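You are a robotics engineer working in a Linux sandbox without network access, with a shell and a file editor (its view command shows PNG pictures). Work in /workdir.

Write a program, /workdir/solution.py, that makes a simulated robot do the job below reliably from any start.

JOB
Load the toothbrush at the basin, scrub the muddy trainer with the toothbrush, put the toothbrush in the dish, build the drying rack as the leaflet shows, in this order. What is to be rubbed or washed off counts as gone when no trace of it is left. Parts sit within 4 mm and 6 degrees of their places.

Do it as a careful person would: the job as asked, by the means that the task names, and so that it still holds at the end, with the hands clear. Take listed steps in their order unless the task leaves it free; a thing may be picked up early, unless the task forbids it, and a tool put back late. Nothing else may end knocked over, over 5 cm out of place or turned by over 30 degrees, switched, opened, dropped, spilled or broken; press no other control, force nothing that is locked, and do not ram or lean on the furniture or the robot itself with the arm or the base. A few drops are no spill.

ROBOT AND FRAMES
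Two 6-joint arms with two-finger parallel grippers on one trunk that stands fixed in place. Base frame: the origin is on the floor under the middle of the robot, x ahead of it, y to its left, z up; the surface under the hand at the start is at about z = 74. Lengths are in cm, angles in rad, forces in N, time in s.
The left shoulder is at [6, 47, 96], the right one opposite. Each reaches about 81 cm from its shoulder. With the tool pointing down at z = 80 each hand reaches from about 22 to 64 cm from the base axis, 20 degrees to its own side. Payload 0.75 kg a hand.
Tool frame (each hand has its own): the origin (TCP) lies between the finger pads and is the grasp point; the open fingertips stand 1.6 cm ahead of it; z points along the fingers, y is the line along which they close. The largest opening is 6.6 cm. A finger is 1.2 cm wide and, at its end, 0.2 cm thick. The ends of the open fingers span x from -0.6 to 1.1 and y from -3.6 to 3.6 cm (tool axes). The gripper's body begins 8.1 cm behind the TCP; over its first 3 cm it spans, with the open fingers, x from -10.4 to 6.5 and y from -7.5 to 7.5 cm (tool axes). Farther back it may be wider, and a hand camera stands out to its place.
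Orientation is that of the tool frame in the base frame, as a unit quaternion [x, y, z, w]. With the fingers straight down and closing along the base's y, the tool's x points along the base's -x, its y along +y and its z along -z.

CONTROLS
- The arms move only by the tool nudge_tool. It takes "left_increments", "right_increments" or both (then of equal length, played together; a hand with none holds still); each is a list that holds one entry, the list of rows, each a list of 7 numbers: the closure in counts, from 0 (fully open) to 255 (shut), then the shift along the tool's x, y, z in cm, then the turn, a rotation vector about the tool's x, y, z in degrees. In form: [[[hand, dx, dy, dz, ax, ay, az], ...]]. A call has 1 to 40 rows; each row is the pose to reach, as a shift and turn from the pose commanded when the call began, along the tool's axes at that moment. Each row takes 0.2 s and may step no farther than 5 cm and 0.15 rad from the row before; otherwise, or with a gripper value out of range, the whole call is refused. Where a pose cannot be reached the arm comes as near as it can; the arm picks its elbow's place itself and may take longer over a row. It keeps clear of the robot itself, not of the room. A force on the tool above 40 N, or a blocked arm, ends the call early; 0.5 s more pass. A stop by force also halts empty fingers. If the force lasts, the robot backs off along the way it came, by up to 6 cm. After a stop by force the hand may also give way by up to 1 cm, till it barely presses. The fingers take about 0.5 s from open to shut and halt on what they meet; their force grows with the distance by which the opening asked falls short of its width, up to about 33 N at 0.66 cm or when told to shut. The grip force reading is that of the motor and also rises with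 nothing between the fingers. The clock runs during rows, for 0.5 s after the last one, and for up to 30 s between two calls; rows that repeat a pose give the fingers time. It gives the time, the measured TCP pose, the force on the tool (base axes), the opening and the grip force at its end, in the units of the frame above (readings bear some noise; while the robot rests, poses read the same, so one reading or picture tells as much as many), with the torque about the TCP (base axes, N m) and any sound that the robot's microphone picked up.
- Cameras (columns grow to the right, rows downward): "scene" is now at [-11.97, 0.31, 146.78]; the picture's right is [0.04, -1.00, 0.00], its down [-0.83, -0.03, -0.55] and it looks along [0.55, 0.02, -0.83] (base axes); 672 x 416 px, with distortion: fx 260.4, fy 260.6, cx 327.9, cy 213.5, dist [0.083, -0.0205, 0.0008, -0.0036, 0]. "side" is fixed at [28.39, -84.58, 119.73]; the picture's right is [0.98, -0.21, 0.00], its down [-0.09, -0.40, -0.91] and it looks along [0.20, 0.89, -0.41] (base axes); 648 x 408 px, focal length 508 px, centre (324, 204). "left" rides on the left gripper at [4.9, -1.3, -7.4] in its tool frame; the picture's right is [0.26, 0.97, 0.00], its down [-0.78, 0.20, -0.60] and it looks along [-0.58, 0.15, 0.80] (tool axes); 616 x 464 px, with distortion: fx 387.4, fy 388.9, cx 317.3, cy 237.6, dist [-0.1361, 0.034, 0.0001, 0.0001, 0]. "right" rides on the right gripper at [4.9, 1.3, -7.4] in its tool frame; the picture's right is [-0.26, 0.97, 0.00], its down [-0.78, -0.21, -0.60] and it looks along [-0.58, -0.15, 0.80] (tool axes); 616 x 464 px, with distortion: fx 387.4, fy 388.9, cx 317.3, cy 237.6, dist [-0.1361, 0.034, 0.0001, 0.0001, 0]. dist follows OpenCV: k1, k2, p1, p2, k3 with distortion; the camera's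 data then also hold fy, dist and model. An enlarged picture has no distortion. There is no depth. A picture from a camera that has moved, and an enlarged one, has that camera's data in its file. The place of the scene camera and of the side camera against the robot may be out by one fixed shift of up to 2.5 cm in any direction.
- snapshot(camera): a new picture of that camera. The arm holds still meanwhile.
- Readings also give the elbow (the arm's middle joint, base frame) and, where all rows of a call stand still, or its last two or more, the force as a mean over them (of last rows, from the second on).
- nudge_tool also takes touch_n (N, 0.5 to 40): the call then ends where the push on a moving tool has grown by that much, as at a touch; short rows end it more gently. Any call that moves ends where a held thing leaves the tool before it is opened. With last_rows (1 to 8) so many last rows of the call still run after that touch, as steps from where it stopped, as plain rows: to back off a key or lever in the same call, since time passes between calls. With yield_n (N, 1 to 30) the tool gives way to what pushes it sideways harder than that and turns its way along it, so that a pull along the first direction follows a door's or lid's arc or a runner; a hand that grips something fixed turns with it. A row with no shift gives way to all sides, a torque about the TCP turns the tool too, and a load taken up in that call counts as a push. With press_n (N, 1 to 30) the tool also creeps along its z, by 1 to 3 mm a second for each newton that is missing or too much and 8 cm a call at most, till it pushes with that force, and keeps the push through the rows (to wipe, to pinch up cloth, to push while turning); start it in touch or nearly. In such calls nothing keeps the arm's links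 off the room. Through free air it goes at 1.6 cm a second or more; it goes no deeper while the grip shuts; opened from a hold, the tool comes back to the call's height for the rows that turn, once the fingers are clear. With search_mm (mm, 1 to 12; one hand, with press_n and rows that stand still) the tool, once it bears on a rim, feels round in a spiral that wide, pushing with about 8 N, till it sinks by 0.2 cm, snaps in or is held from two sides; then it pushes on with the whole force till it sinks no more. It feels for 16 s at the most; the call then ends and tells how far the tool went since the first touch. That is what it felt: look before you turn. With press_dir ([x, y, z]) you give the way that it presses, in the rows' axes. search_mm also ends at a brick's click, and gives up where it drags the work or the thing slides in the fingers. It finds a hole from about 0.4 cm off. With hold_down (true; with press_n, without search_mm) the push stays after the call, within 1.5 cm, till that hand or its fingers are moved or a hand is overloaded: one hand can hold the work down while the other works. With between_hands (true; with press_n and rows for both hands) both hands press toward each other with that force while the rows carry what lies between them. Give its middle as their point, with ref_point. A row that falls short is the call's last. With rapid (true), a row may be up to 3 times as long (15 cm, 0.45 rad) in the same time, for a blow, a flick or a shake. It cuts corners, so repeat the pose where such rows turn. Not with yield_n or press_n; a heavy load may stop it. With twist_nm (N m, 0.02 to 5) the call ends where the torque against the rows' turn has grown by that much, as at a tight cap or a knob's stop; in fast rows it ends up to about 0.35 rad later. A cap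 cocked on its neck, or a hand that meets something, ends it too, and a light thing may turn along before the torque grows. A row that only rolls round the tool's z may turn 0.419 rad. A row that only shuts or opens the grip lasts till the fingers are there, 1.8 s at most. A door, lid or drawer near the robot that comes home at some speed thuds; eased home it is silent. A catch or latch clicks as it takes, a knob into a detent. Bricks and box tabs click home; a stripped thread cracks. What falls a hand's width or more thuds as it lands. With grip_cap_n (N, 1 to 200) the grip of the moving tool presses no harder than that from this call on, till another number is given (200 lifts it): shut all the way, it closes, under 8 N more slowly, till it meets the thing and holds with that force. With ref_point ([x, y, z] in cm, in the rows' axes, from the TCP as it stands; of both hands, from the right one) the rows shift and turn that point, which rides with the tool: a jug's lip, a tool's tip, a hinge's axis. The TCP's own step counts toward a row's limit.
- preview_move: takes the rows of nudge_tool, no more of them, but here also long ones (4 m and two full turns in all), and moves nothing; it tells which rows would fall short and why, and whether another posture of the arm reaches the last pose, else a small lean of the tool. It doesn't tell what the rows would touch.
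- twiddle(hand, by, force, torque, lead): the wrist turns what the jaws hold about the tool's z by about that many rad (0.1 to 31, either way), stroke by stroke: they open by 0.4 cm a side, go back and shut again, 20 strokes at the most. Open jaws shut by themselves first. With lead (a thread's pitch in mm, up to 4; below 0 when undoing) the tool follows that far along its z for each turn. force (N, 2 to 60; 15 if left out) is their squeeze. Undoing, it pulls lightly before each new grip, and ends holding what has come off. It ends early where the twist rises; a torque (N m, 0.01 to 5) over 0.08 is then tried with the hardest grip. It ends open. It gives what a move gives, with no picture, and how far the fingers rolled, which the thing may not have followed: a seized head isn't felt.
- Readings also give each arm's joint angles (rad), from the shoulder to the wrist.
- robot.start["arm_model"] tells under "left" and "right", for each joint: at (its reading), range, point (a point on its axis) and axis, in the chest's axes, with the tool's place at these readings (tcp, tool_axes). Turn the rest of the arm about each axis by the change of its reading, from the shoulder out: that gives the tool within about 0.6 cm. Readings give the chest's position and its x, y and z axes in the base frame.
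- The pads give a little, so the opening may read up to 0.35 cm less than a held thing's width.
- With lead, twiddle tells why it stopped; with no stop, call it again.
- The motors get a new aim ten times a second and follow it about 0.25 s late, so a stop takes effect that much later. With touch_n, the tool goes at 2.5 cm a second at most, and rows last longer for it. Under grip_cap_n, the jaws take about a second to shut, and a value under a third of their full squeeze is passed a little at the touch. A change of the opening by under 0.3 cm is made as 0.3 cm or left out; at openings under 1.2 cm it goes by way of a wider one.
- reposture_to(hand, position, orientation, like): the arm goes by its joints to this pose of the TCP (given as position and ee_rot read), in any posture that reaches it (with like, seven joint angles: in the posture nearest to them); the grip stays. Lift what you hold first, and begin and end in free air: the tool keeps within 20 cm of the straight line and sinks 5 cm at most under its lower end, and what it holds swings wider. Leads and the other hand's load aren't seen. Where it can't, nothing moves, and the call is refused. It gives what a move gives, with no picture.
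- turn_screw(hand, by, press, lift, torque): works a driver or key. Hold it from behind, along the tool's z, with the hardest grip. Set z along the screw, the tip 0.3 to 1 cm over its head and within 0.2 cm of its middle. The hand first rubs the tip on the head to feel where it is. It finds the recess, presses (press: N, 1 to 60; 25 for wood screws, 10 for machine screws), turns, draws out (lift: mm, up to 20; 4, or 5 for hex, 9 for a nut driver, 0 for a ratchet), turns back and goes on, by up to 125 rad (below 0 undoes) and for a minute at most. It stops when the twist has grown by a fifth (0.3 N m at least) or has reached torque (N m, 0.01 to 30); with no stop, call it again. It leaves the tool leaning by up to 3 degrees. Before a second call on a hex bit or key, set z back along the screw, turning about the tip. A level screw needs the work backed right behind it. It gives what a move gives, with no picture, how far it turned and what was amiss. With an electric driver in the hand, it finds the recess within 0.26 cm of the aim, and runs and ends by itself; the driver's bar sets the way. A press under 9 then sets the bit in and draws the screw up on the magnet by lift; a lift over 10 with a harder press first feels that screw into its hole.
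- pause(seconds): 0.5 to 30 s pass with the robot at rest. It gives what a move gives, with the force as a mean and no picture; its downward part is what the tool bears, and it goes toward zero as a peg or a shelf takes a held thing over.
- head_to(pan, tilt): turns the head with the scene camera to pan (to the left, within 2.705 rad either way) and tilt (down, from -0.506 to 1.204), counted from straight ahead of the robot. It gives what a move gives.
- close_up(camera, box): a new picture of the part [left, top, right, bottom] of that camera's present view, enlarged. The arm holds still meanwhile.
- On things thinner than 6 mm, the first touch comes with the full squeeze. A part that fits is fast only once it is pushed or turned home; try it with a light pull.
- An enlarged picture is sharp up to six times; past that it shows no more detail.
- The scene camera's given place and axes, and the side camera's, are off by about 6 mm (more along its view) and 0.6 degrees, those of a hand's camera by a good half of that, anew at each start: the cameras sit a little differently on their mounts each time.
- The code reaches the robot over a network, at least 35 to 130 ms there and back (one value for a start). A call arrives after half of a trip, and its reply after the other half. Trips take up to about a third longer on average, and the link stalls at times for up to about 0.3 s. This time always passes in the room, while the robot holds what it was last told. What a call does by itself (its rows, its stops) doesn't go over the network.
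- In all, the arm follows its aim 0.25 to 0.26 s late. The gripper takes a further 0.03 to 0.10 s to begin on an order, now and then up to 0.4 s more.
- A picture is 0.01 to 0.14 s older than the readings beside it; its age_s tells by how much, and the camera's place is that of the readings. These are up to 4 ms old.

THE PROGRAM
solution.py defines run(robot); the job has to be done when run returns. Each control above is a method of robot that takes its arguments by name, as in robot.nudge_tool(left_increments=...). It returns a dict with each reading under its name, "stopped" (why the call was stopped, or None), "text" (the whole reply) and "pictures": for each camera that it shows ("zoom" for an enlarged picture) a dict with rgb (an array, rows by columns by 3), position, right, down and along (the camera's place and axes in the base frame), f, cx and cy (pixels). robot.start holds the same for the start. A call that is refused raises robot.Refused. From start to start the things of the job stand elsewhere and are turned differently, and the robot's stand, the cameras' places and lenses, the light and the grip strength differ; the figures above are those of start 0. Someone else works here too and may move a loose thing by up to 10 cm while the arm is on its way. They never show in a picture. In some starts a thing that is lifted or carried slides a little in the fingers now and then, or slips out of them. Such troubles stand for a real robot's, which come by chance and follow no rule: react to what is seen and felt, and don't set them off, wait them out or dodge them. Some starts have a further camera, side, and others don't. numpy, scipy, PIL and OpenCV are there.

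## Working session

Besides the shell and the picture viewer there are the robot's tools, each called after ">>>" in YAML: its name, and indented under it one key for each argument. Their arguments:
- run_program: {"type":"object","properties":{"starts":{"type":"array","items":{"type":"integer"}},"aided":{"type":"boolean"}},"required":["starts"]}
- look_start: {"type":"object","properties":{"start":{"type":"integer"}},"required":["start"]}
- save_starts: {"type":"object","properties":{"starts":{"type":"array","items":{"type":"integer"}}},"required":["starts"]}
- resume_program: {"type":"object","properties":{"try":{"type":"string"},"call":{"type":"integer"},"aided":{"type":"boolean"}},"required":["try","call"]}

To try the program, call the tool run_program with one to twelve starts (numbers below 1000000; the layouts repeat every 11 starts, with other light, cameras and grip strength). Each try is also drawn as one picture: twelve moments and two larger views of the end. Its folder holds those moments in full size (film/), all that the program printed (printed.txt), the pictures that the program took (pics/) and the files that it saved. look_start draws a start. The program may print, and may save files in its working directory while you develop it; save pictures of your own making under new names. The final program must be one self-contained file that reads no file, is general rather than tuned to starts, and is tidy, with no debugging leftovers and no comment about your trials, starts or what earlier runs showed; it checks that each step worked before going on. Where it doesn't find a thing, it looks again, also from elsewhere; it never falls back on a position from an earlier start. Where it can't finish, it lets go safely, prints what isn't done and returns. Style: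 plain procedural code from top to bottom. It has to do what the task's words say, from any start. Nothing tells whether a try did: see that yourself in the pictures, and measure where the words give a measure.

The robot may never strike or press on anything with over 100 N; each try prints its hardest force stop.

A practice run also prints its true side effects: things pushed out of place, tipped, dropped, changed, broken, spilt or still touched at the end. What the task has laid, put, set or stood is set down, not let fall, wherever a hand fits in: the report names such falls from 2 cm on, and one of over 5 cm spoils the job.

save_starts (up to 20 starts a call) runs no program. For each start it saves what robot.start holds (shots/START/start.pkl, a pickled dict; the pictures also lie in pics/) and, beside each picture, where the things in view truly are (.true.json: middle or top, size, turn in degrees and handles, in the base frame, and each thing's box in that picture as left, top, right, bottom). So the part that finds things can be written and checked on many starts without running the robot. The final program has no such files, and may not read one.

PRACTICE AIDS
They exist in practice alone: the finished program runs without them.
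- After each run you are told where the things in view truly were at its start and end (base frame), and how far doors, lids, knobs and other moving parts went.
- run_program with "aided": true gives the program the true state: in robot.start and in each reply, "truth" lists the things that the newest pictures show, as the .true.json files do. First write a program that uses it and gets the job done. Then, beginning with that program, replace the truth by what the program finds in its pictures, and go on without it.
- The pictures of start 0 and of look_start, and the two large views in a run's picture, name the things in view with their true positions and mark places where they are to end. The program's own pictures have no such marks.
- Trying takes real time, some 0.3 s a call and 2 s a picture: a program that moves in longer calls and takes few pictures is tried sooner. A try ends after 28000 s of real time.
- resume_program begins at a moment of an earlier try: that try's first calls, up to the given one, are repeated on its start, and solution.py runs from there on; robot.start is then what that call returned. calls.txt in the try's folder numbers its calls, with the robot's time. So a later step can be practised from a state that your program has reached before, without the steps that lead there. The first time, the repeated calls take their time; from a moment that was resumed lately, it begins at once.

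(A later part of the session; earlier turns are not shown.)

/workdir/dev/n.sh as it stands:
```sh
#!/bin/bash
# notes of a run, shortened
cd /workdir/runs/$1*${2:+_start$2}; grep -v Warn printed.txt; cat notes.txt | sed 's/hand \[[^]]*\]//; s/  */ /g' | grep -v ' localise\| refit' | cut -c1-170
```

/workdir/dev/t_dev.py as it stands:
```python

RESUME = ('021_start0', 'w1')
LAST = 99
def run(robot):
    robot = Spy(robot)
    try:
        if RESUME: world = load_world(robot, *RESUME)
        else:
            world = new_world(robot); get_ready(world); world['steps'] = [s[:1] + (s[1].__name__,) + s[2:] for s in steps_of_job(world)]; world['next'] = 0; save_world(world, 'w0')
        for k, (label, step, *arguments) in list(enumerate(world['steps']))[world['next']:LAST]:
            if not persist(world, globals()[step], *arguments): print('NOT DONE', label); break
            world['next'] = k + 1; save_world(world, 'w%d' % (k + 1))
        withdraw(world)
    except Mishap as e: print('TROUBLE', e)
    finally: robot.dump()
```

```bash
/workdir/dev/n.sh 022
```

```text
Trying again: the toothbrush isn't seen where it should be
Trying again: the toothbrush isn't seen where it should be
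Trying again: the toothbrush isn't seen where it should be
Trying again: the toothbrush isn't seen where it should be
Trying again: the toothbrush isn't seen where it should be
Trying again: the toothbrush isn't seen where it should be
NOT DONE scrubbing the trainer
 80 measure toothbrush [ 0.25 0.05 0. 0. -0. 0.06] 0.95 634 #81 err [0.04 0.13 0.03] yaw 4.7/5.0 tilt 0.0/180
 80 mud 856 0.47459263 [8.06 0.35] #82
 84 look toothbrush thing [-0.01 0. 0. 0. -0. -0.05] 0.99 1055 #85 err [0.03 0.13 0.03] yaw 4.7/5.0 tilt 0.0/180
 86 at grasp [-0.03 -0.01 0.07 -0.06 0.25 0.3 ]
 87 width 1.14 [-0.02 -0.01 0.1 -0.06 0.23 0.29]
 90 look toothbrush thing [-0.03 -0.01 0.1 -0.01 0.28 0.16] 0.97 888 #91 err [0.02 0.14 0.02] yaw 5.2/5.0 tilt 0.6/180
 95 look right trainer thing [-0.01 -0. 0. 0. -0. 0.04] 0.88 1965 #94 err [0.08 0.07 0. ] yaw 3.4/3.0 tilt 0.0/0
 97 look toothbrush thing [-0.08 0.08 -0.13 0.62 0.04 -0.15] 0.97 1036 #96 err [ 0.02 0.12 -0.03] yaw 93.4/93.0 tilt 18.4/162
 97 mud 856 0.47700095 [8.06 0.36] #97
 97 bare 0.66 [0.89 0.82 0. ]
 115 look right trainer thing [-0.05 -0. 0. 0. -0. 0.05] 0.85 2078 #103 err [0.14 0.07 0. ] yaw 3.5/3.0 tilt 0.0/0
 117 look toothbrush thing [-0.11 0.06 -0.35 3.67 0.2 -1.11] 0.97 1042 #105 err [ 0.03 0.13 -0.01] yaw 92.2/92.0 tilt 18.2/161
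 118 mud 786 0.4121827 [8.06 0.36] #106
 118 bare 0.52 [ 4.25 0.35 -1.12]
 136 look right trainer thing [-0.03 -0.02 0. 0. -0. 0.06] 0.85 2073 #112 err [0.11 0.05 0. ] yaw 3.5/3.0 tilt 0.0/0
 138 look toothbrush thing [-0.03 0. -0.04 0.91 0.05 -0.44] 0.97 1047 #114 err [ 0.08 0.15 -0.04] yaw 91.7/92.0 tilt 18.2/161
 139 mud 245 0.2761783 [8.85 0.22] #115
 139 bare 0.43 [ 5.04 0.15 -1.71]
 159 look right trainer thing [-0.03 -0.01 0. 0. -0. 0.1 ] 0.88 2025 #121 err [0.07 0.04 0. ] yaw 3.6/4.0 tilt 0.0/0
 160 look toothbrush thing [-0.02 -0.01 -0.03 0.71 0.04 -0.27] 0.98 1037 #123 err [ 0.05 0.11 -0.02] yaw 91.6/92.0 tilt 18.7/161
 161 mud 0 0.06623307 #124
 161 bare 0.35 [ 5.5 0.5 -1.72]
 181 look right trainer thing [-0.08 -0.03 0. 0. -0. 0.14] 0.85 2046 #130 err [0.1 0.01 0. ] yaw 3.7/4.0 tilt 0.0/0
 183 look toothbrush thing [-0.01 0.02 -0.01 0.95 0.06 -0.4 ] 0.97 1048 #132 err [0.12 0.12 0.01] yaw 91.3/91.0 tilt 19.1/160
 184 mud 0 0.068855375 #133
 184 bare 0.22 [ 6.41 0.72 -2.08]
 191 look toothbrush thing [-0.08 0.07 -0.09 0.03 -0.8 -0.49] 0.96 898 #136 err [0.12 0.08 0.04] yaw 4.1/4.0 tilt 1.3/179
 199 down [-0.19 -0. -0.03 -0.12 0.61 -0.12]
 206 measure right trainer [ 0.01 0.01 0. 0. -0. 0.04] 0.95 1045 #150 err [0.11 0.02 0. ] yaw 3.8/4.0 tilt 0.0/0
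 206 measure toothbrush [ 0.13 0.05 0. 0. -0. 0.38] 0.96 632 #151 err [0.06 0.08 0.03] yaw 5.0/5.0 tilt 0.0/180
 210 look toothbrush thing [-0. 0. 0. 0. -0. -0.04] 0.98 1075 #154 err [0.06 0.08 0.03] yaw 5.0/5.0 tilt 0.0/180
 212 at grasp [ 0.01 0. 0.07 0.1 -0.12 0.12]
 213 width 1.14 [-0.04 -0.03 0.04 -0.01 0.07 -0.06]
 217 look toothbrush thing [-0.09 -0.04 0.11 0.01 0.06 0.35] 0.97 903 #161 err [0.02 0.1 0.07] yaw 5.3/5.0 tilt 0.1/180
 221 look right trainer thing [-0.01 0. 0. 0. -0. 0.04] 0.89 1952 #164 err [0.1 0.02 0. ] yaw 3.8/4.0 tilt 0.0/0
 223 look toothbrush thing [-0.04 0.06 -0.12 0.1 0.01 0.18] 0.98 1027 #166 err [ 0.02 0.13 -0.02] yaw 93.9/94.0 tilt 17.6/162
 223 mud 0 0.06883773 #167
 223 bare 0.71 [0.14 0.06 0.09]
 243 look right trainer thing [-0.02 -0.02 0. 0. -0. 0.07] 0.88 2040 #173 err [0.08 0.01 0. ] yaw 3.9/4.0 tilt 0.0/0
 245 look toothbrush thing [-0.13 0.05 -0.38 4.28 0.26 -1.45] 0.97 1041 #175 err [0.09 0.13 0.03] yaw 92.5/92.0 tilt 18.0/161
 245 mud 0 0.069815904 #176
 252 look toothbrush thing [-0.29 -0.38 1.24 -0.07 4.79 2.13] 0.40 998 #179 err [-0.13 -0.22 1.36] yaw 4.1/2.0 tilt 2.5/177
 252 MISHAP the toothbrush isn't seen where it should be
 257 look toothbrush thing [-0.06 0.04 -0.08 0.03 -0.65 -0.42] 0.97 910 #182 err [0.13 0.07 0.08] yaw 4.5/5.0 tilt 0.8/179
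 262 down [ 0.14 -0.08 -0.07 -0.14 -0.48 0.02]
 268 measure toothbrush [-0.14 0.16 0. 0. -0. 0.21] 0.94 643 #193 err [0.12 0.14 0.03] yaw 5.2/5.0 tilt 0.0/180
 272 look toothbrush thing [-0.05 -0.01 0. 0. -0. 0.02] 0.98 1049 #196 err [0.07 0.14 0.03] yaw 5.2/5.0 tilt 0.0/180
 276 at grasp [-0.03 0.05 -0.05 -0.12 0.15 -0.02]
 277 width 1.14 [-0.03 -0.01 -0.05 0.22 0.21 0.08]
 279 look toothbrush thing [-0.03 -0.04 0.09 -0. 0.11 0.26] 0.96 905 #206 err [0.01 0.05 0. ] yaw 5.5/5.0 tilt 0.1/180
 284 look right trainer thing [ 0.01 0.01 0. 0. -0. 0.03] 0.89 2000 #209 err [0.09 0.02 0. ] yaw 3.9/4.0 tilt 0.0/0
 286 look toothbrush thing [-0.01 -0. -0.04 0. 0.01 0.12] 0.97 1044 #211 err [ 0.08 0.07 -0.05] yaw 94.0/94.0 tilt 17.9/162
 286 mud 0 0.07041049 #212
 293 look toothbrush thing [-0.07 -0.38 1.27 -0.28 7.19 1.9 ] 0.40 1003 #215 err [ 0.03 -0.19 1.38] yaw 3.7/2.0 tilt 5.2/178
 293 MISHAP the toothbrush isn't seen where it should be
 298 look toothbrush thing [-0.03 0.03 -0.08 0.03 -0.23 -0.33] 0.97 916 #218 err [0.07 0.11 0.04] yaw 5.1/5.0 tilt 0.2/180
 303 down [ 0.14 0.07 -0.01 0.19 -0.25 0.09]
 309 measure toothbrush [-0.07 0.01 0. 0. -0. 0.02] 0.95 638 #229 err [0.11 0.15 0.03] yaw 5.3/5.0 tilt 0.0/180
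 313 look toothbrush thing [-0.06 -0. 0. 0. -0. -0.04] 0.98 1073 #232 err [0.05 0.15 0.03] yaw 5.2/5.0 tilt 0.0/180
 314 at grasp [ 0.03 0.07 -0.02 0. -0.25 0.04]
 315 width 1.14 [ 0.03 0.09 0.02 -0. -0.28 0.05]
 318 look toothbrush thing [ 0.03 -0.02 0.03 -0.02 0.2 -0.32] 0.96 912 #238 err [ 0.15 0.19 -0.01] yaw 5.2/5.0 tilt 0.1/180
 323 look right trainer thing [-0. -0.01 0. 0. -0. 0.02] 0.88 1973 #241 err [0.09 0.02 0. ] yaw 3.9/4.0 tilt 0.0/0
 325 look toothbrush thing [ 0.05 -0.06 0.02 -0.07 -0. 0.23] 0.98 1050 #243 err [0.04 0.1 0. ] yaw 94.0/94.0 tilt 17.6/162
 326 mud 0 0.06771082 #244
 333 look toothbrush thing [-0.14 -0.13 0.95 -0.16 4.98 0.29] 0.42 1010 #247 err [0. 0.04 1.04] yaw 1.7/2.0 tilt 2.8/178
 333 MISHAP the toothbrush isn't seen where it should be
 337 look toothbrush thing [ 0.02 -0.01 -0.13 0.02 -0.15 0.01] 0.97 914 #250 err [0.08 0.13 0.07] yaw 5.5/5.0 tilt 0.1/180
 342 down [ 0.08 0.05 0.07 0.15 -0.1 -0.02]
 347 measure toothbrush [-0.04 0.02 0. 0. -0. 0.1 ] 0.95 645 #261 err [0.11 0.16 0.03] yaw 5.3/5.0 tilt 0.0/180
 351 look toothbrush thing [-0.06 -0. 0. 0. -0. -0.03] 0.98 1043 #264 err [0.06 0.16 0.03] yaw 5.3/5.0 tilt 0.0/180
 353 at grasp [ 0.09 0.05 0.04 -0.05 -0.21 0.05]
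 354 width 1.14 [ 0.06 0.05 0. -0.06 -0.17 0.25]
 357 look toothbrush thing [ 0.03 -0.02 0.06 -0.01 0.16 -0.03] 0.96 898 #271 err [ 0.05 0.15 -0. ] yaw 5.4/5.0 tilt 0.4/180
 362 look right trainer thing [-0. -0. 0. 0. -0. -0.04] 0.88 2001 #274 err [0.09 0.02 0. ] yaw 3.9/4.0 tilt 0.0/0
 363 look toothbrush thing [ 0.01 -0.02 -0.02 0.08 0.01 0.05] 0.98 1061 #276 err [ 0.08 0.12 -0.01] yaw 94.1/94.0 tilt 17.4/162
 364 mud 0 0.06969479 #277
 371 look toothbrush thing [ 0.12 -0.74 0.55 -0.28 3.98 4.35] 0.25 997 #280 err [ 0.2 -0.53 0.65] yaw 5.9/2.0 tilt 2.1/178
 371 MISHAP the toothbrush isn't seen where it should be
 375 look toothbrush thing [ 0.01 0. -0.05 0.03 -0.31 -0.19] 0.96 919 #283 err [0.05 0.11 0.04] yaw 5.2/5.0 tilt 0.3/180
 382 down [-0.1 -0.08 -0.03 0.02 0.1 -0.28]
 387 measure toothbrush [ 0.14 0.14 0. 0. -0. 0.38] 0.97 630 #296 err [0.1 0.1 0.03] yaw 5.7/6.0 tilt 0.0/180
 391 look toothbrush thing [ 0.02 0. 0. 0. -0. -0.02] 0.98 1070 #299 err [0.11 0.1 0.03] yaw 5.7/6.0 tilt 0.0/180
 394 at grasp [-0.02 0.02 0.12 0.01 0.07 0.14]
 395 width 1.14 [ 0.02 -0.02 0.08 -0.06 -0.02 -0.14]
 398 look toothbrush thing [-0.16 -0.04 0.11 -0.01 0.2 0.26] 0.96 901 #308 err [-0.02 0.1 0.07] yaw 5.9/6.0 tilt 0.2/180
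 403 look right trainer thing [ 0.01 0.01 0. 0. -0. 0.02] 0.89 1957 #311 err [0.1 0.02 0. ] yaw 3.9/4.0 tilt 0.0/0
 405 look toothbrush thing [-0.02 0.02 -0.09 -0.04 0. 0.2 ] 0.98 1026 #313 err [0.07 0.16 0.01] yaw 93.9/94.0 tilt 17.6/162
 405 mud 0 0.068398625 #314
 412 look toothbrush thing [-0.07 -0.07 0.85 -0.14 5. -0.29] 0.40 1015 #317 err [-0.02 0.15 0.96] yaw 1.5/2.0 tilt 2.8/177
 412 MISHAP the toothbrush isn't seen where it should be
 417 look toothbrush thing [ 0.02 -0.01 -0.01 0.04 -0.42 -0.2 ] 0.97 909 #320 err [0.06 0.09 0.1 ] yaw 5.2/5.0 tilt 0.3/180
 422 down [-0.02 0.03 -0.04 -0.03 0.06 -0.13]
 428 measure toothbrush [ 0.07 0.06 0. 0. -0. 0.22] 0.96 638 #331 err [0.09 0.17 0.03] yaw 5.9/6.0 tilt 0.0/180
 431 look toothbrush thing [-0.06 -0.01 0. 0. -0. 0.01] 0.98 1063 #334 err [0.03 0.16 0.03] yaw 5.9/6.0 tilt 0.0/180
 433 at grasp [ 0.09 -0.04 -0.03 -0.05 0.01 0.15]
 434 width 1.14 [ 0.1 -0.09 0.13 -0.08 0.17 0.02]
 437 look toothbrush thing [-0.1 -0.01 0.24 -0.14 1.46 0.33] 0.96 890 #340 err [0.03 0.06 0.07] yaw 6.3/6.0 tilt 1.7/179
 442 look right trainer thing [ 0.01 -0.01 0. 0. -0. -0.04] 0.88 1914 #343 err [0.1 0.02 0. ] yaw 3.9/4.0 tilt 0.0/0
 444 look toothbrush thing [-0.07 0.04 -0.13 -0. 0.01 0.12] 0.97 1059 #345 err [ 0.09 0.1 -0.01] yaw 93.9/94.0 tilt 17.8/162
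 444 mud 0 0.066585034 #346
 451 look toothbrush thing [-0.06 -0.38 1.18 -0.29 7.24 1.56] 0.36 1007 #349 err [ 0.07 -0.23 1.2 ] yaw 3.2/2.0 tilt 5.1/178
 451 MISHAP the toothbrush isn't seen where it should be
 456 look toothbrush thing [ 0.03 0.01 -0.03 0.04 -0.31 -0.19] 0.97 907 #352 err [ 0.09 0.05 -0.02] yaw 5.7/6.0 tilt 0.2/180
 463 down [-0.07 -0.06 0.02 -0.1 0.24 0. ]
```

```bash
cd /workdir/dev; ls -la; wc -l p?_*.py d_aid.py t_dev.py; cat build.sh; cat p1_geom.py p2_shapes.py
```

```text
total 2052
drwxr-xr-x 2 agent agent    4096 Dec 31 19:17 .
drwxr-xr-x 8 agent agent    4096 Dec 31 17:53 ..
-rw-r--r-- 1 agent agent     346 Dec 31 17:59 an_move.py
-rw-r--r-- 1 agent agent    1601 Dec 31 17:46 armfit.py
-rw-r--r-- 1 agent agent    1516 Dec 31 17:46 armfit2.py
-rw-r--r-- 1 agent agent    1797 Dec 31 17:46 armfit3.py
-rw-r--r-- 1 agent agent    2417 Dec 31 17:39 ba1.py
-rw-r--r-- 1 agent agent    2476 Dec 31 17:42 ba2.py
-rwxr-xr-x 1 agent agent     195 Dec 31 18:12 build.sh
-rw-r--r-- 1 agent agent     641 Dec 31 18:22 calls.py
-rw-r--r-- 1 agent agent    2564 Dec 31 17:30 cam.py
-rw-r--r-- 1 agent agent    1399 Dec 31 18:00 colstat.py
-rw-r--r-- 1 agent agent    1003 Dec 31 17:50 crops.py
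-rw-r--r-- 1 agent agent    1990 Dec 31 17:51 crops2.py
-rw-r--r-- 1 agent agent    5805 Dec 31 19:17 d_aid.py
-rw-r--r-- 1 agent agent    7650 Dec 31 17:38 dv.py
-rw-r--r-- 1 agent agent    1492 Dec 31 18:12 dv2.py
-rw-r--r-- 1 agent agent     238 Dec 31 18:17 ed.py
-rw-r--r-- 1 agent agent    1089 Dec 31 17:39 fing.py
-rw-r--r-- 1 agent agent    1768 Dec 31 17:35 fric.py
-rw-r--r-- 1 agent agent    1607 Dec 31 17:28 kin.py
-rw-r--r-- 1 agent agent     936 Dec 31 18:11 lay.py
-rw-r--r-- 1 agent agent    1535 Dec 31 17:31 leaf.py
-rw-r--r-- 1 agent agent 1789463 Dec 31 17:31 leaf_rect.png
-rw-r--r-- 1 agent agent     660 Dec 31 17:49 leafchk.py
-rw-r--r-- 1 agent agent    1145 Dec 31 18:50 mudmap.py
-rwxr-xr-x 1 agent agent     198 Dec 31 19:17 n.sh
-rw-r--r-- 1 agent agent    3883 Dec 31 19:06 p1_geom.py
-rw-r--r-- 1 agent agent    7598 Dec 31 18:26 p2_shapes.py
-rw-r--r-- 1 agent agent   10925 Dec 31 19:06 p3_see.py
-rw-r--r-- 1 agent agent    8544 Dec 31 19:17 p4_arm.py
-rw-r--r-- 1 agent agent   16413 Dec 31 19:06 p5_find.py
-rw-r--r-- 1 agent agent    5979 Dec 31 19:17 p6_plan.py
-rw-r--r-- 1 agent agent    3477 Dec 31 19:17 p7_ready.py
-rw-r--r-- 1 agent agent    6668 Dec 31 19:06 p8_grasp.py
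-rw-r--r-- 1 agent agent    8345 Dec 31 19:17 p9_carry.py
-rw-r--r-- 1 agent agent    8241 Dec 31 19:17 pa_wash.py
-rw-r--r-- 1 agent agent    2823 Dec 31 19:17 pb_job.py
-rw-r--r-- 1 agent agent     472 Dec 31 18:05 r1.py
-rw-r--r-- 1 agent agent     559 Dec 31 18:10 r2.py
-rw-r--r-- 1 agent agent    1031 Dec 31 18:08 r3.py
-rw-r--r-- 1 agent agent     559 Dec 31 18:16 r4.py
-rw-r--r-- 1 agent agent     488 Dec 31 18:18 r5.py
-rw-r--r-- 1 agent agent     388 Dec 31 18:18 r6.py
-rw-r--r-- 1 agent agent     768 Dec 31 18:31 r7.py
-rw-r--r-- 1 agent agent     269 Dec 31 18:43 r8.py
-rw-r--r-- 1 agent agent     628 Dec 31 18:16 redump.py
-rw-r--r-- 1 agent agent    2076 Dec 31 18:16 replay.py
-rw-r--r-- 1 agent agent    1114 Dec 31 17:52 rests.py
-rw-r--r-- 1 agent agent    6288 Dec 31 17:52 shapes_dev.py
-rw-r--r-- 1 agent agent     695 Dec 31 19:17 t_dev.py
-rw-r--r-- 1 agent agent     486 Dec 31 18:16 t_look.py
-rw-r--r-- 1 agent agent     976 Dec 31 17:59 t_move.py
-rw-r--r-- 1 agent agent     907 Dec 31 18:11 t_plan.py
-rw-r--r-- 1 agent agent     790 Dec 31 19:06 t_plan2.py
-rw-r--r-- 1 agent agent     213 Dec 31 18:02 t_ready.py
-rw-r--r-- 1 agent agent    1005 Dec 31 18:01 t_spot.py
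-rw-r--r-- 1 agent agent    3719 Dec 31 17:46 theta.pkl
-rw-r--r-- 1 agent agent     252 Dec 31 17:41 v1.py
  129 p1_geom.py
  141 p2_shapes.py
  200 p3_see.py
  182 p4_arm.py
  286 p5_find.py
  132 p6_plan.py
   73 p7_ready.py
  122 p8_grasp.py
  187 p9_carry.py
  157 pa_wash.py
   71 pb_job.py
   90 d_aid.py
   15 t_dev.py
 1785 total
#!/bin/bash
# usage: build.sh [extra files]  -> /workdir/solution.py
cd /workdir/dev; cat $(ls p[0-9a-z]_*.py) "$@" > ../solution.py; python3 -m py_compile ../solution.py && wc -l ../solution.py
import cv2
import numpy as np
from scipy import ndimage
from scipy.spatial import ConvexHull, cKDTree
from scipy.spatial.transform import Rotation

TABLE, WATER = 74.0, 3.0
DECK_X, DECK_Z = 17.7, 83.5
DEG = np.pi / 180
SIDE = {'left': -1.0, 'right': 1.0}


class Mishap(Exception):
    """One try at a step has failed."""


# ---------------------------------------------------------------- geometry

def turn(vector):
    return cv2.Rodrigues(np.array(vector, float))[0]


def turn_of(R):
    return Rotation.from_matrix(R).as_rotvec()


def rx(a):
    c, s = np.cos(a), np.sin(a)
    return np.array([[1, 0, 0], [0, c, -s], [0, s, c]])


def ry(a):
    c, s = np.cos(a), np.sin(a)
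    return np.array([[c, 0, s], [0, 1, 0], [-s, 0, c]])


def rz(a):
    c, s = np.cos(a), np.sin(a)
    return np.array([[c, -s, 0], [s, c, 0], [0, 0, 1]])


def pose(place=(0, 0, 0), R=np.eye(3)):
    T = np.eye(4)
    T[:3, :3], T[:3, 3] = R, place
    return T


def inverse(T):
    return pose(-T[:3, :3].T @ T[:3, 3], T[:3, :3].T)


def apply(T, points):
    return np.asarray(points, float) @ T[:3, :3].T + T[:3, 3]


def moved(T, step):
    """T shifted, and turned about its own origin, in base axes."""
    return pose(T[:3, 3] + step[:3], turn(step[3:]) @ T[:3, :3] if len(step) > 3 else T[:3, :3])


def gap(T, goal):
    """The step for which moved(T, step) is the goal."""
    return np.r_[goal[:3, 3] - T[:3, 3], turn_of(goal[:3, :3] @ T[:3, :3].T)]


def raised(T, height):
    return moved(T, [0, 0, height])


def heading(T):
    return np.arctan2(T[1, 0], T[0, 0])


def length(v):
    return float(np.linalg.norm(v))


def aim(yaw, pitch=0.0, lean=0.0):
    """Fingers down, then pitched ahead and leant to the left of the heading yaw; degrees."""
    return rz(yaw * DEG) @ ry(-pitch * DEG) @ rx(lean * DEG) @ np.diag([-1.0, 1.0, -1.0])


# ---------------------------------------------------------------- the arm's joints

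UPPER_ARM = np.array([5.955, 0.0, 30.0])
FOREARM, WRIST_TO_TCP = 30.0, 19.99
TOOL_AXES = np.array([[0, 0, 1.0], [0, 1, 0], [-1, 0, 0]])


def shoulder(hand):
    return np.array([6.0, -47.0 * SIDE[hand], 96.0])


def chain(hand, q):
    """The tool's pose, and each joint's place and axis, at the six joint angles q."""
    s = SIDE[hand]
    waist = rz(s * q[0])
    elbow = shoulder(hand) + waist @ ry(q[1]) @ UPPER_ARM
    fore = waist @ ry(q[1] + q[2] - np.pi / 2)
    wrist = elbow + fore[:, 0] * FOREARM
    rolled = fore @ rx(s * q[3])
    end = rolled @ ry(q[4]) @ rx(s * q[5])
    places = np.array([shoulder(hand), shoulder(hand), elbow, wrist, wrist, wrist])
    axes = np.array([s * waist[:, 2], waist[:, 1], waist[:, 1], s * fore[:, 0], rolled[:, 1], s * end[:, 0]])
    return pose(wrist + end[:, 0] * WRIST_TO_TCP, end @ TOOL_AXES), places, axes


def jacobian(hand, q):
    T, places, axes = chain(hand, q)
    return np.c_[np.cross(axes, T[:3, 3] - places), axes].T


def stretch(hand, T):
    """The distance from the shoulder to the wrist at this pose of the tool."""
    return length(T[:3, 3] - T[:3, 2] * WRIST_TO_TCP - shoulder(hand))


def joints_for(hand, T):
    s, upper = SIDE[hand], length(UPPER_ARM)
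    w = T[:3, 3] - T[:3, 2] * WRIST_TO_TCP - shoulder(hand)
    d = min(length(w), upper + FOREARM - 1e-6)
    bend = np.arctan2(UPPER_ARM[0], UPPER_ARM[2])
    waist = np.arctan2(w[1], w[0])
    lift = (np.pi / 2 - np.arctan2(w[2], np.hypot(w[0], w[1])) - bend
            - np.arccos(np.clip((upper ** 2 + d ** 2 - FOREARM ** 2) / (2 * upper * d), -1, 1)))
    elbow = np.pi + bend - np.arccos(np.clip((upper ** 2 + FOREARM ** 2 - d ** 2) / (2 * upper * FOREARM), -1, 1))
    M = (rz(waist) @ ry(lift + elbow - np.pi / 2)).T @ T[:3, :3] @ TOOL_AXES.T
    return np.array([s * waist, lift, elbow, s * np.arctan2(M[1, 0], -M[2, 0]),
                     np.arccos(np.clip(M[0, 0], -1, 1)), s * np.arctan2(M[0, 1], M[0, 2])])


# ---------------------------------------------------------------- the things' shapes

# A shape is a list of convex pieces (layer, tint, corner points), in cm in the thing's own frame.
# Higher layers are drawn over lower ones; a fraction of a layer counts as being a little nearer.
# A tint's row holds the colour mix that falls at its border and the least fall that counts.
TEAL, WOOD, CLOTH, RED, YELLOW, GREEN, SOLE, LIT, BLACK, GREY, PLAIN, HIDING = range(12)
MASKING = (BLACK, HIDING)
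UNTRACED = (GREY, PLAIN, HIDING)
TINTS = np.array([[-1, 1, 0, .015], [1, 0, -1, .02], [-1, 0, .4, .02], [1, -.5, -.5, .03], [.5, .5, -1, .03],
                  [0, 1, -1, .015], [0, 0, -1, .025], [.33, .33, .33, .008], [-.33, -.33, -.33, .025],
                  [0, 0, 0, 1], [0, 0, 0, 1], [0, 0, 0, 1]])

# The left trainer's upper, heel to toe: x, then seven y and seven z of each cross-section.
UPPER = np.array([
    [-12.61, -0.77, -0.88, 0.36, -0.05, -0.53, 1.07, 0.72, 3.22, 4.12, 5.4, 6.01, 5.55, 4.08, 3.2],
    [-12.04, -2.04, -1.96, -0.46, 0.05, 0.5, 2.12, 1.98, 3.16, 5.32, 8.26, 9.13, 8.35, 5.07, 3.1],
    [-11, -3.03, -2.99, -1.46, 0.04, 1.55, 3.02, 3.03, 3.13, 5.39, 8.87, 9.37, 8.79, 5.01, 3.13],
    [-9.5, -3.53, -3.56, -2.24, -0.01, 2.3, 3.57, 3.58, 3.11, 5.12, 8.28, 8.59, 8.18, 4.73, 3.14],
    [-7.5, -3.56, -3.61, -2.66, 0.03, 2.72, 3.61, 3.66, 3.1, 4.94, 7.81, 7.91, 7.66, 4.75, 3.1],
    [-5, -3.38, -3.47, -2.79, 0.09, 2.79, 3.56, 3.61, 2.89, 4.83, 7.91, 7.67, 7.89, 4.94, 2.89],
    [-2.5, -3.35, -3.43, -2.46, 0.19, 2.18, 3.57, 3.68, 2.65, 5.09, 8.37, 8.3, 8.87, 5.18, 2.68],
    [-0.5, -3.56, -3.59, -2.16, 0.25, 2.1, 3.83, 3.85, 2.51, 5.1, 7.83, 8.32, 8.26, 4.91, 2.46],
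    [2, -4.29, -4.19, -2.44, 0.22, 2.71, 4.29, 4.44, 2.31, 4.51, 6.52, 7.35, 6.29, 4.36, 2.22],
    [4.5, -4.54, -4.23, -2.65, 0.12, 3.48, 4.27, 4.49, 2.14, 3.84, 5.3, 6.07, 4.76, 3.56, 2.1],
    [7, -4.15, -3.85, -2.7, -0.05, 3.19, 3.71, 3.98, 2.12, 3.31, 4.45, 5, 3.72, 3.09, 2.12],
    [9, -3.73, -3.36, -2.48, -0.2, 2.57, 3.04, 3.36, 2.2, 3.1, 3.97, 4.33, 3.48, 2.96, 2.22],
    [10.6, -3.06, -2.72, -1.98, -0.31, 1.71, 2.24, 2.55, 2.52, 3.07, 3.66, 3.86, 3.51, 3.07, 2.52],
    [11.95, -1.91, -1.73, -1.27, -0.38, 0.55, 0.95, 1.31, 2.77, 2.99, 3.29, 3.45, 3.24, 3.02, 2.75],
    [12.33, -0.72, -0.96, -0.64, -0.43, -0.48, -0.24, 0.05, 2.95, 2.88, 2.78, 2.8, 2.74, 2.81, 2.91]])
# The left insole, heel to toe: x, inner edge, outer edge.
INSOLE = np.array([
    [-11.05, -10.7, -10, -9, -7.5, -5, -2.5, -0.5, 1.5, 3.5, 5.5, 7, 8.5, 10, 11.2, 12.8, 13.21],
    [-0.15, -1.27, -1.94, -2.35, -2.49, -2.45, -2.4, -2.53, -3.08, -3.66, -3.96, -3.94, -3.77, -3.45, -3.01, -1.83, -1],
    [0.12, 1.25, 1.99, 2.45, 2.61, 2.68, 2.84, 3.12, 3.49, 3.83, 3.92, 3.71, 3.38, 2.89, 2.32, 0.79, -0.24]]).T
# The toothbrush, tail to head, bristles down: x, half width, z of the middle, half height.
HANDLE = np.array([[-9.15, -8.7, -7.5, -4, -1, 1.5, 4, 5.5, 6.5, 7.8, 8.8, 9.15],
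                   [0.2, 0.64, 0.63, 0.55, 0.63, 0.36, 0.23, 0.38, 0.67, 0.63, 0.53, 0.22],
                   [0.5, 0.36, 0.38, 0.35, 0.32, 0.44, 0.48, 0.49, 0.48, 0.49, 0.45, 0.55],
                   [0.1, 0.5, 0.41, 0.43, 0.45, 0.32, 0.29, 0.31, 0.33, 0.29, 0.4, 0.09]]).T


def box(xs, ys, zs):
    return np.array([[x, y, z] for x in xs for y in ys for z in zs], float)


def ring(radius, count=16):
    a = np.arange(count) * 2 * np.pi / count
    return radius * np.c_[np.cos(a), np.sin(a)]


def rounded(half_x, half_y, radius, z):
    return np.array([[sx * (half_x - radius + radius * np.cos(a)), sy * (half_y - radius + radius * np.sin(a)), z]
                     for sx in (-1, 1) for sy in (-1, 1) for a in np.linspace(0, np.pi / 2, 4)])


def loft(sections, tint, layer=0):
    return [(layer, tint, np.r_[a, b]) for a, b in zip(sections, sections[1:])]


def tray_shape():
    shape = [(-4, GREY, np.r_[rounded(14.7, 14.7, 1.4, 0), rounded(15, 15, 1.6, 1.6)]),
             (-2, GREY, box((-12.5, 12.5), (-.2, .2), (.3, 1.6))), (-1, LIT, box((-12.46, 12.46), (-.19, .19), [1.92]))]
    shape += [(-3, LIT, box((x - .27, x + .27), (-11.15, 11.15), [.82])) for x in range(-12, 13, 2)]
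    for place in box((-6, 6), (-13.2, 13.2), [0]):
        shape.append((0.05, GREY, box((-1.1, 1.1), (-.95, .95), (.3, 2.8)) + place))
        for k in (-1, 1):
            shape += [(0, LIT, box((-1.03, 1.03), (k * .63, k * .94), [2.76]) + place),
                      (0, LIT, box((k * .73, k * 1.03), (-.94, .94), [2.76]) + place)]
    return shape


def frame_shape():
    shape, ys = [(0, TEAL, box((-5.5, 5.5), (-.42, .42), (z - .65, z + .65))) for z in (5.16, 12.16)], (-.52, .52)
    for x in (-6, 6):
        pieces = [box((-.66, .66), ys, zs) for zs in ((2.4, 7), (6.9, 14.3))] + [
            np.r_[box((-.4, .4), ys, [0]), box((-.66, .66), ys, (.3, 2.45))], box((-1.26, 1.26), ys, (14.21, 15.13))]
        pieces += [np.r_[box((k * .69, k * 1.26), ys, (15, 15.94)), box((k * .92, k * 1.26), ys, [16.39])]
                   for k in (-1, 1)]
        shape += [(0, TEAL, piece + (x, 0, 0)) for piece in pieces]
    return shape


def rail_shape():
    rod = loft([np.insert(ring(.58, 24), 1, y, 1) for y in np.linspace(-14, 14, 5)], WOOD)
    return rod + [(0, TEAL, box((-.82, .82), (k * 14.06, k * 15.1), (-.82, .82))) for k in (-1, 1)]


def insole_shape(side):
    return loft([box([x], (side * a, side * b), [.4]) for x, a, b in INSOLE], SOLE, 0.5)


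def trainer_shape(side):
    upper = [np.c_[np.full(7, row[0]), side * row[1:8], row[8:]] for row in UPPER]
    sole = [np.r_[box([row[0] * 1.03], [side * (row[1] - .35)], (0, row[8])),
                  box([row[0] * 1.03], [side * (row[7] + .35)], (0, row[14]))] for row in UPPER]
    return loft(upper, CLOTH) + loft(sole, PLAIN, -0.9) + [(0, PLAIN, box((-12.4, -11), (-.6, .6), (9, 10.6)))]


def brush_shape():
    handle = loft([np.c_[np.full(12, x), ring(1, 12) * (w, h) + (0, z)] for x, w, z, h in HANDLE], GREEN, 0.2)
    return handle + [(0.1, PLAIN, box((6.3, 8.8), (-.5, .5), (-.75, .2)))]


def brush_rest_shape():
    return [(-2, TEAL, box((-6.5, 6.5), (-1.5, 1.5), (0, .3)))] + [
        (-1, TEAL, box((x - .35, x + .35), (-1.3, 1.3), (.3, 2.1))) for x in (-5.9, 5.9)]


def insole_rest_shape():
    return [(-2, WOOD, box((-8.5, 8.5), (-.6, .6), (0, 1.2)))] + [
        (-1, WOOD, box((x - .6, x + .6), (-10, 10), (0, 1.6))) for x in (-8.35, 1.5, 8.35)]


def basin_shape():
    rings = [np.c_[ring(r, 48), np.full(48, z)] for r, z in ((4.75, 0), (5.95, 1.3), (6.88, 3.3), (7.47, 6.01))]
    return [(0, RED, np.concatenate(rings))]


def dish_shape():
    return [(-1, YELLOW, np.r_[rounded(11.25, 4.02, 1.33, 1.44), rounded(11.03, 3.72, 1.33, 0)])]


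def finger_shape(width, tint):
    shape = []
    for k in (-1, 1):
        y = k * (width / 2 + np.array([0, .17, .69, 3.17, 2.79, .8, 2.8]))
        shape.append((1, tint, np.r_[box((-.22, .78), y[:2], [1.6]), box([-2.73], y[2:4], [-5.5]),
                                     box([2.23], y[[2, 4]], [-5.5])]))
        root = np.r_[ring(.66) + (2.47, -5.61), [[2.9, -7], [0, -7]]]
        shape.append((2, HIDING, np.concatenate([np.insert(root, 1, v, 1) for v in y[5:]])))
    return shape


def hand_shape():
    """The gripper behind its fingers: slide, finger roots, motor, bracket and camera."""
    return [(2, HIDING, piece) for piece in (
        box((-3.2, 3.2), (-7.5, 7.5), (-10.8, -8.1)), box((-2.8, 2.8), (-6.5, 6.5), (-8.1, -5.5)),
        box((-3.8, 3.8), (-3.5, 3.5), (-23.5, -10.8)), box((-11, 0), (-2.5, 2.5), (-15, -9)),
        box((3, 6.6), (-2.4, 2.4), (-9.8, -6.8)))]
```

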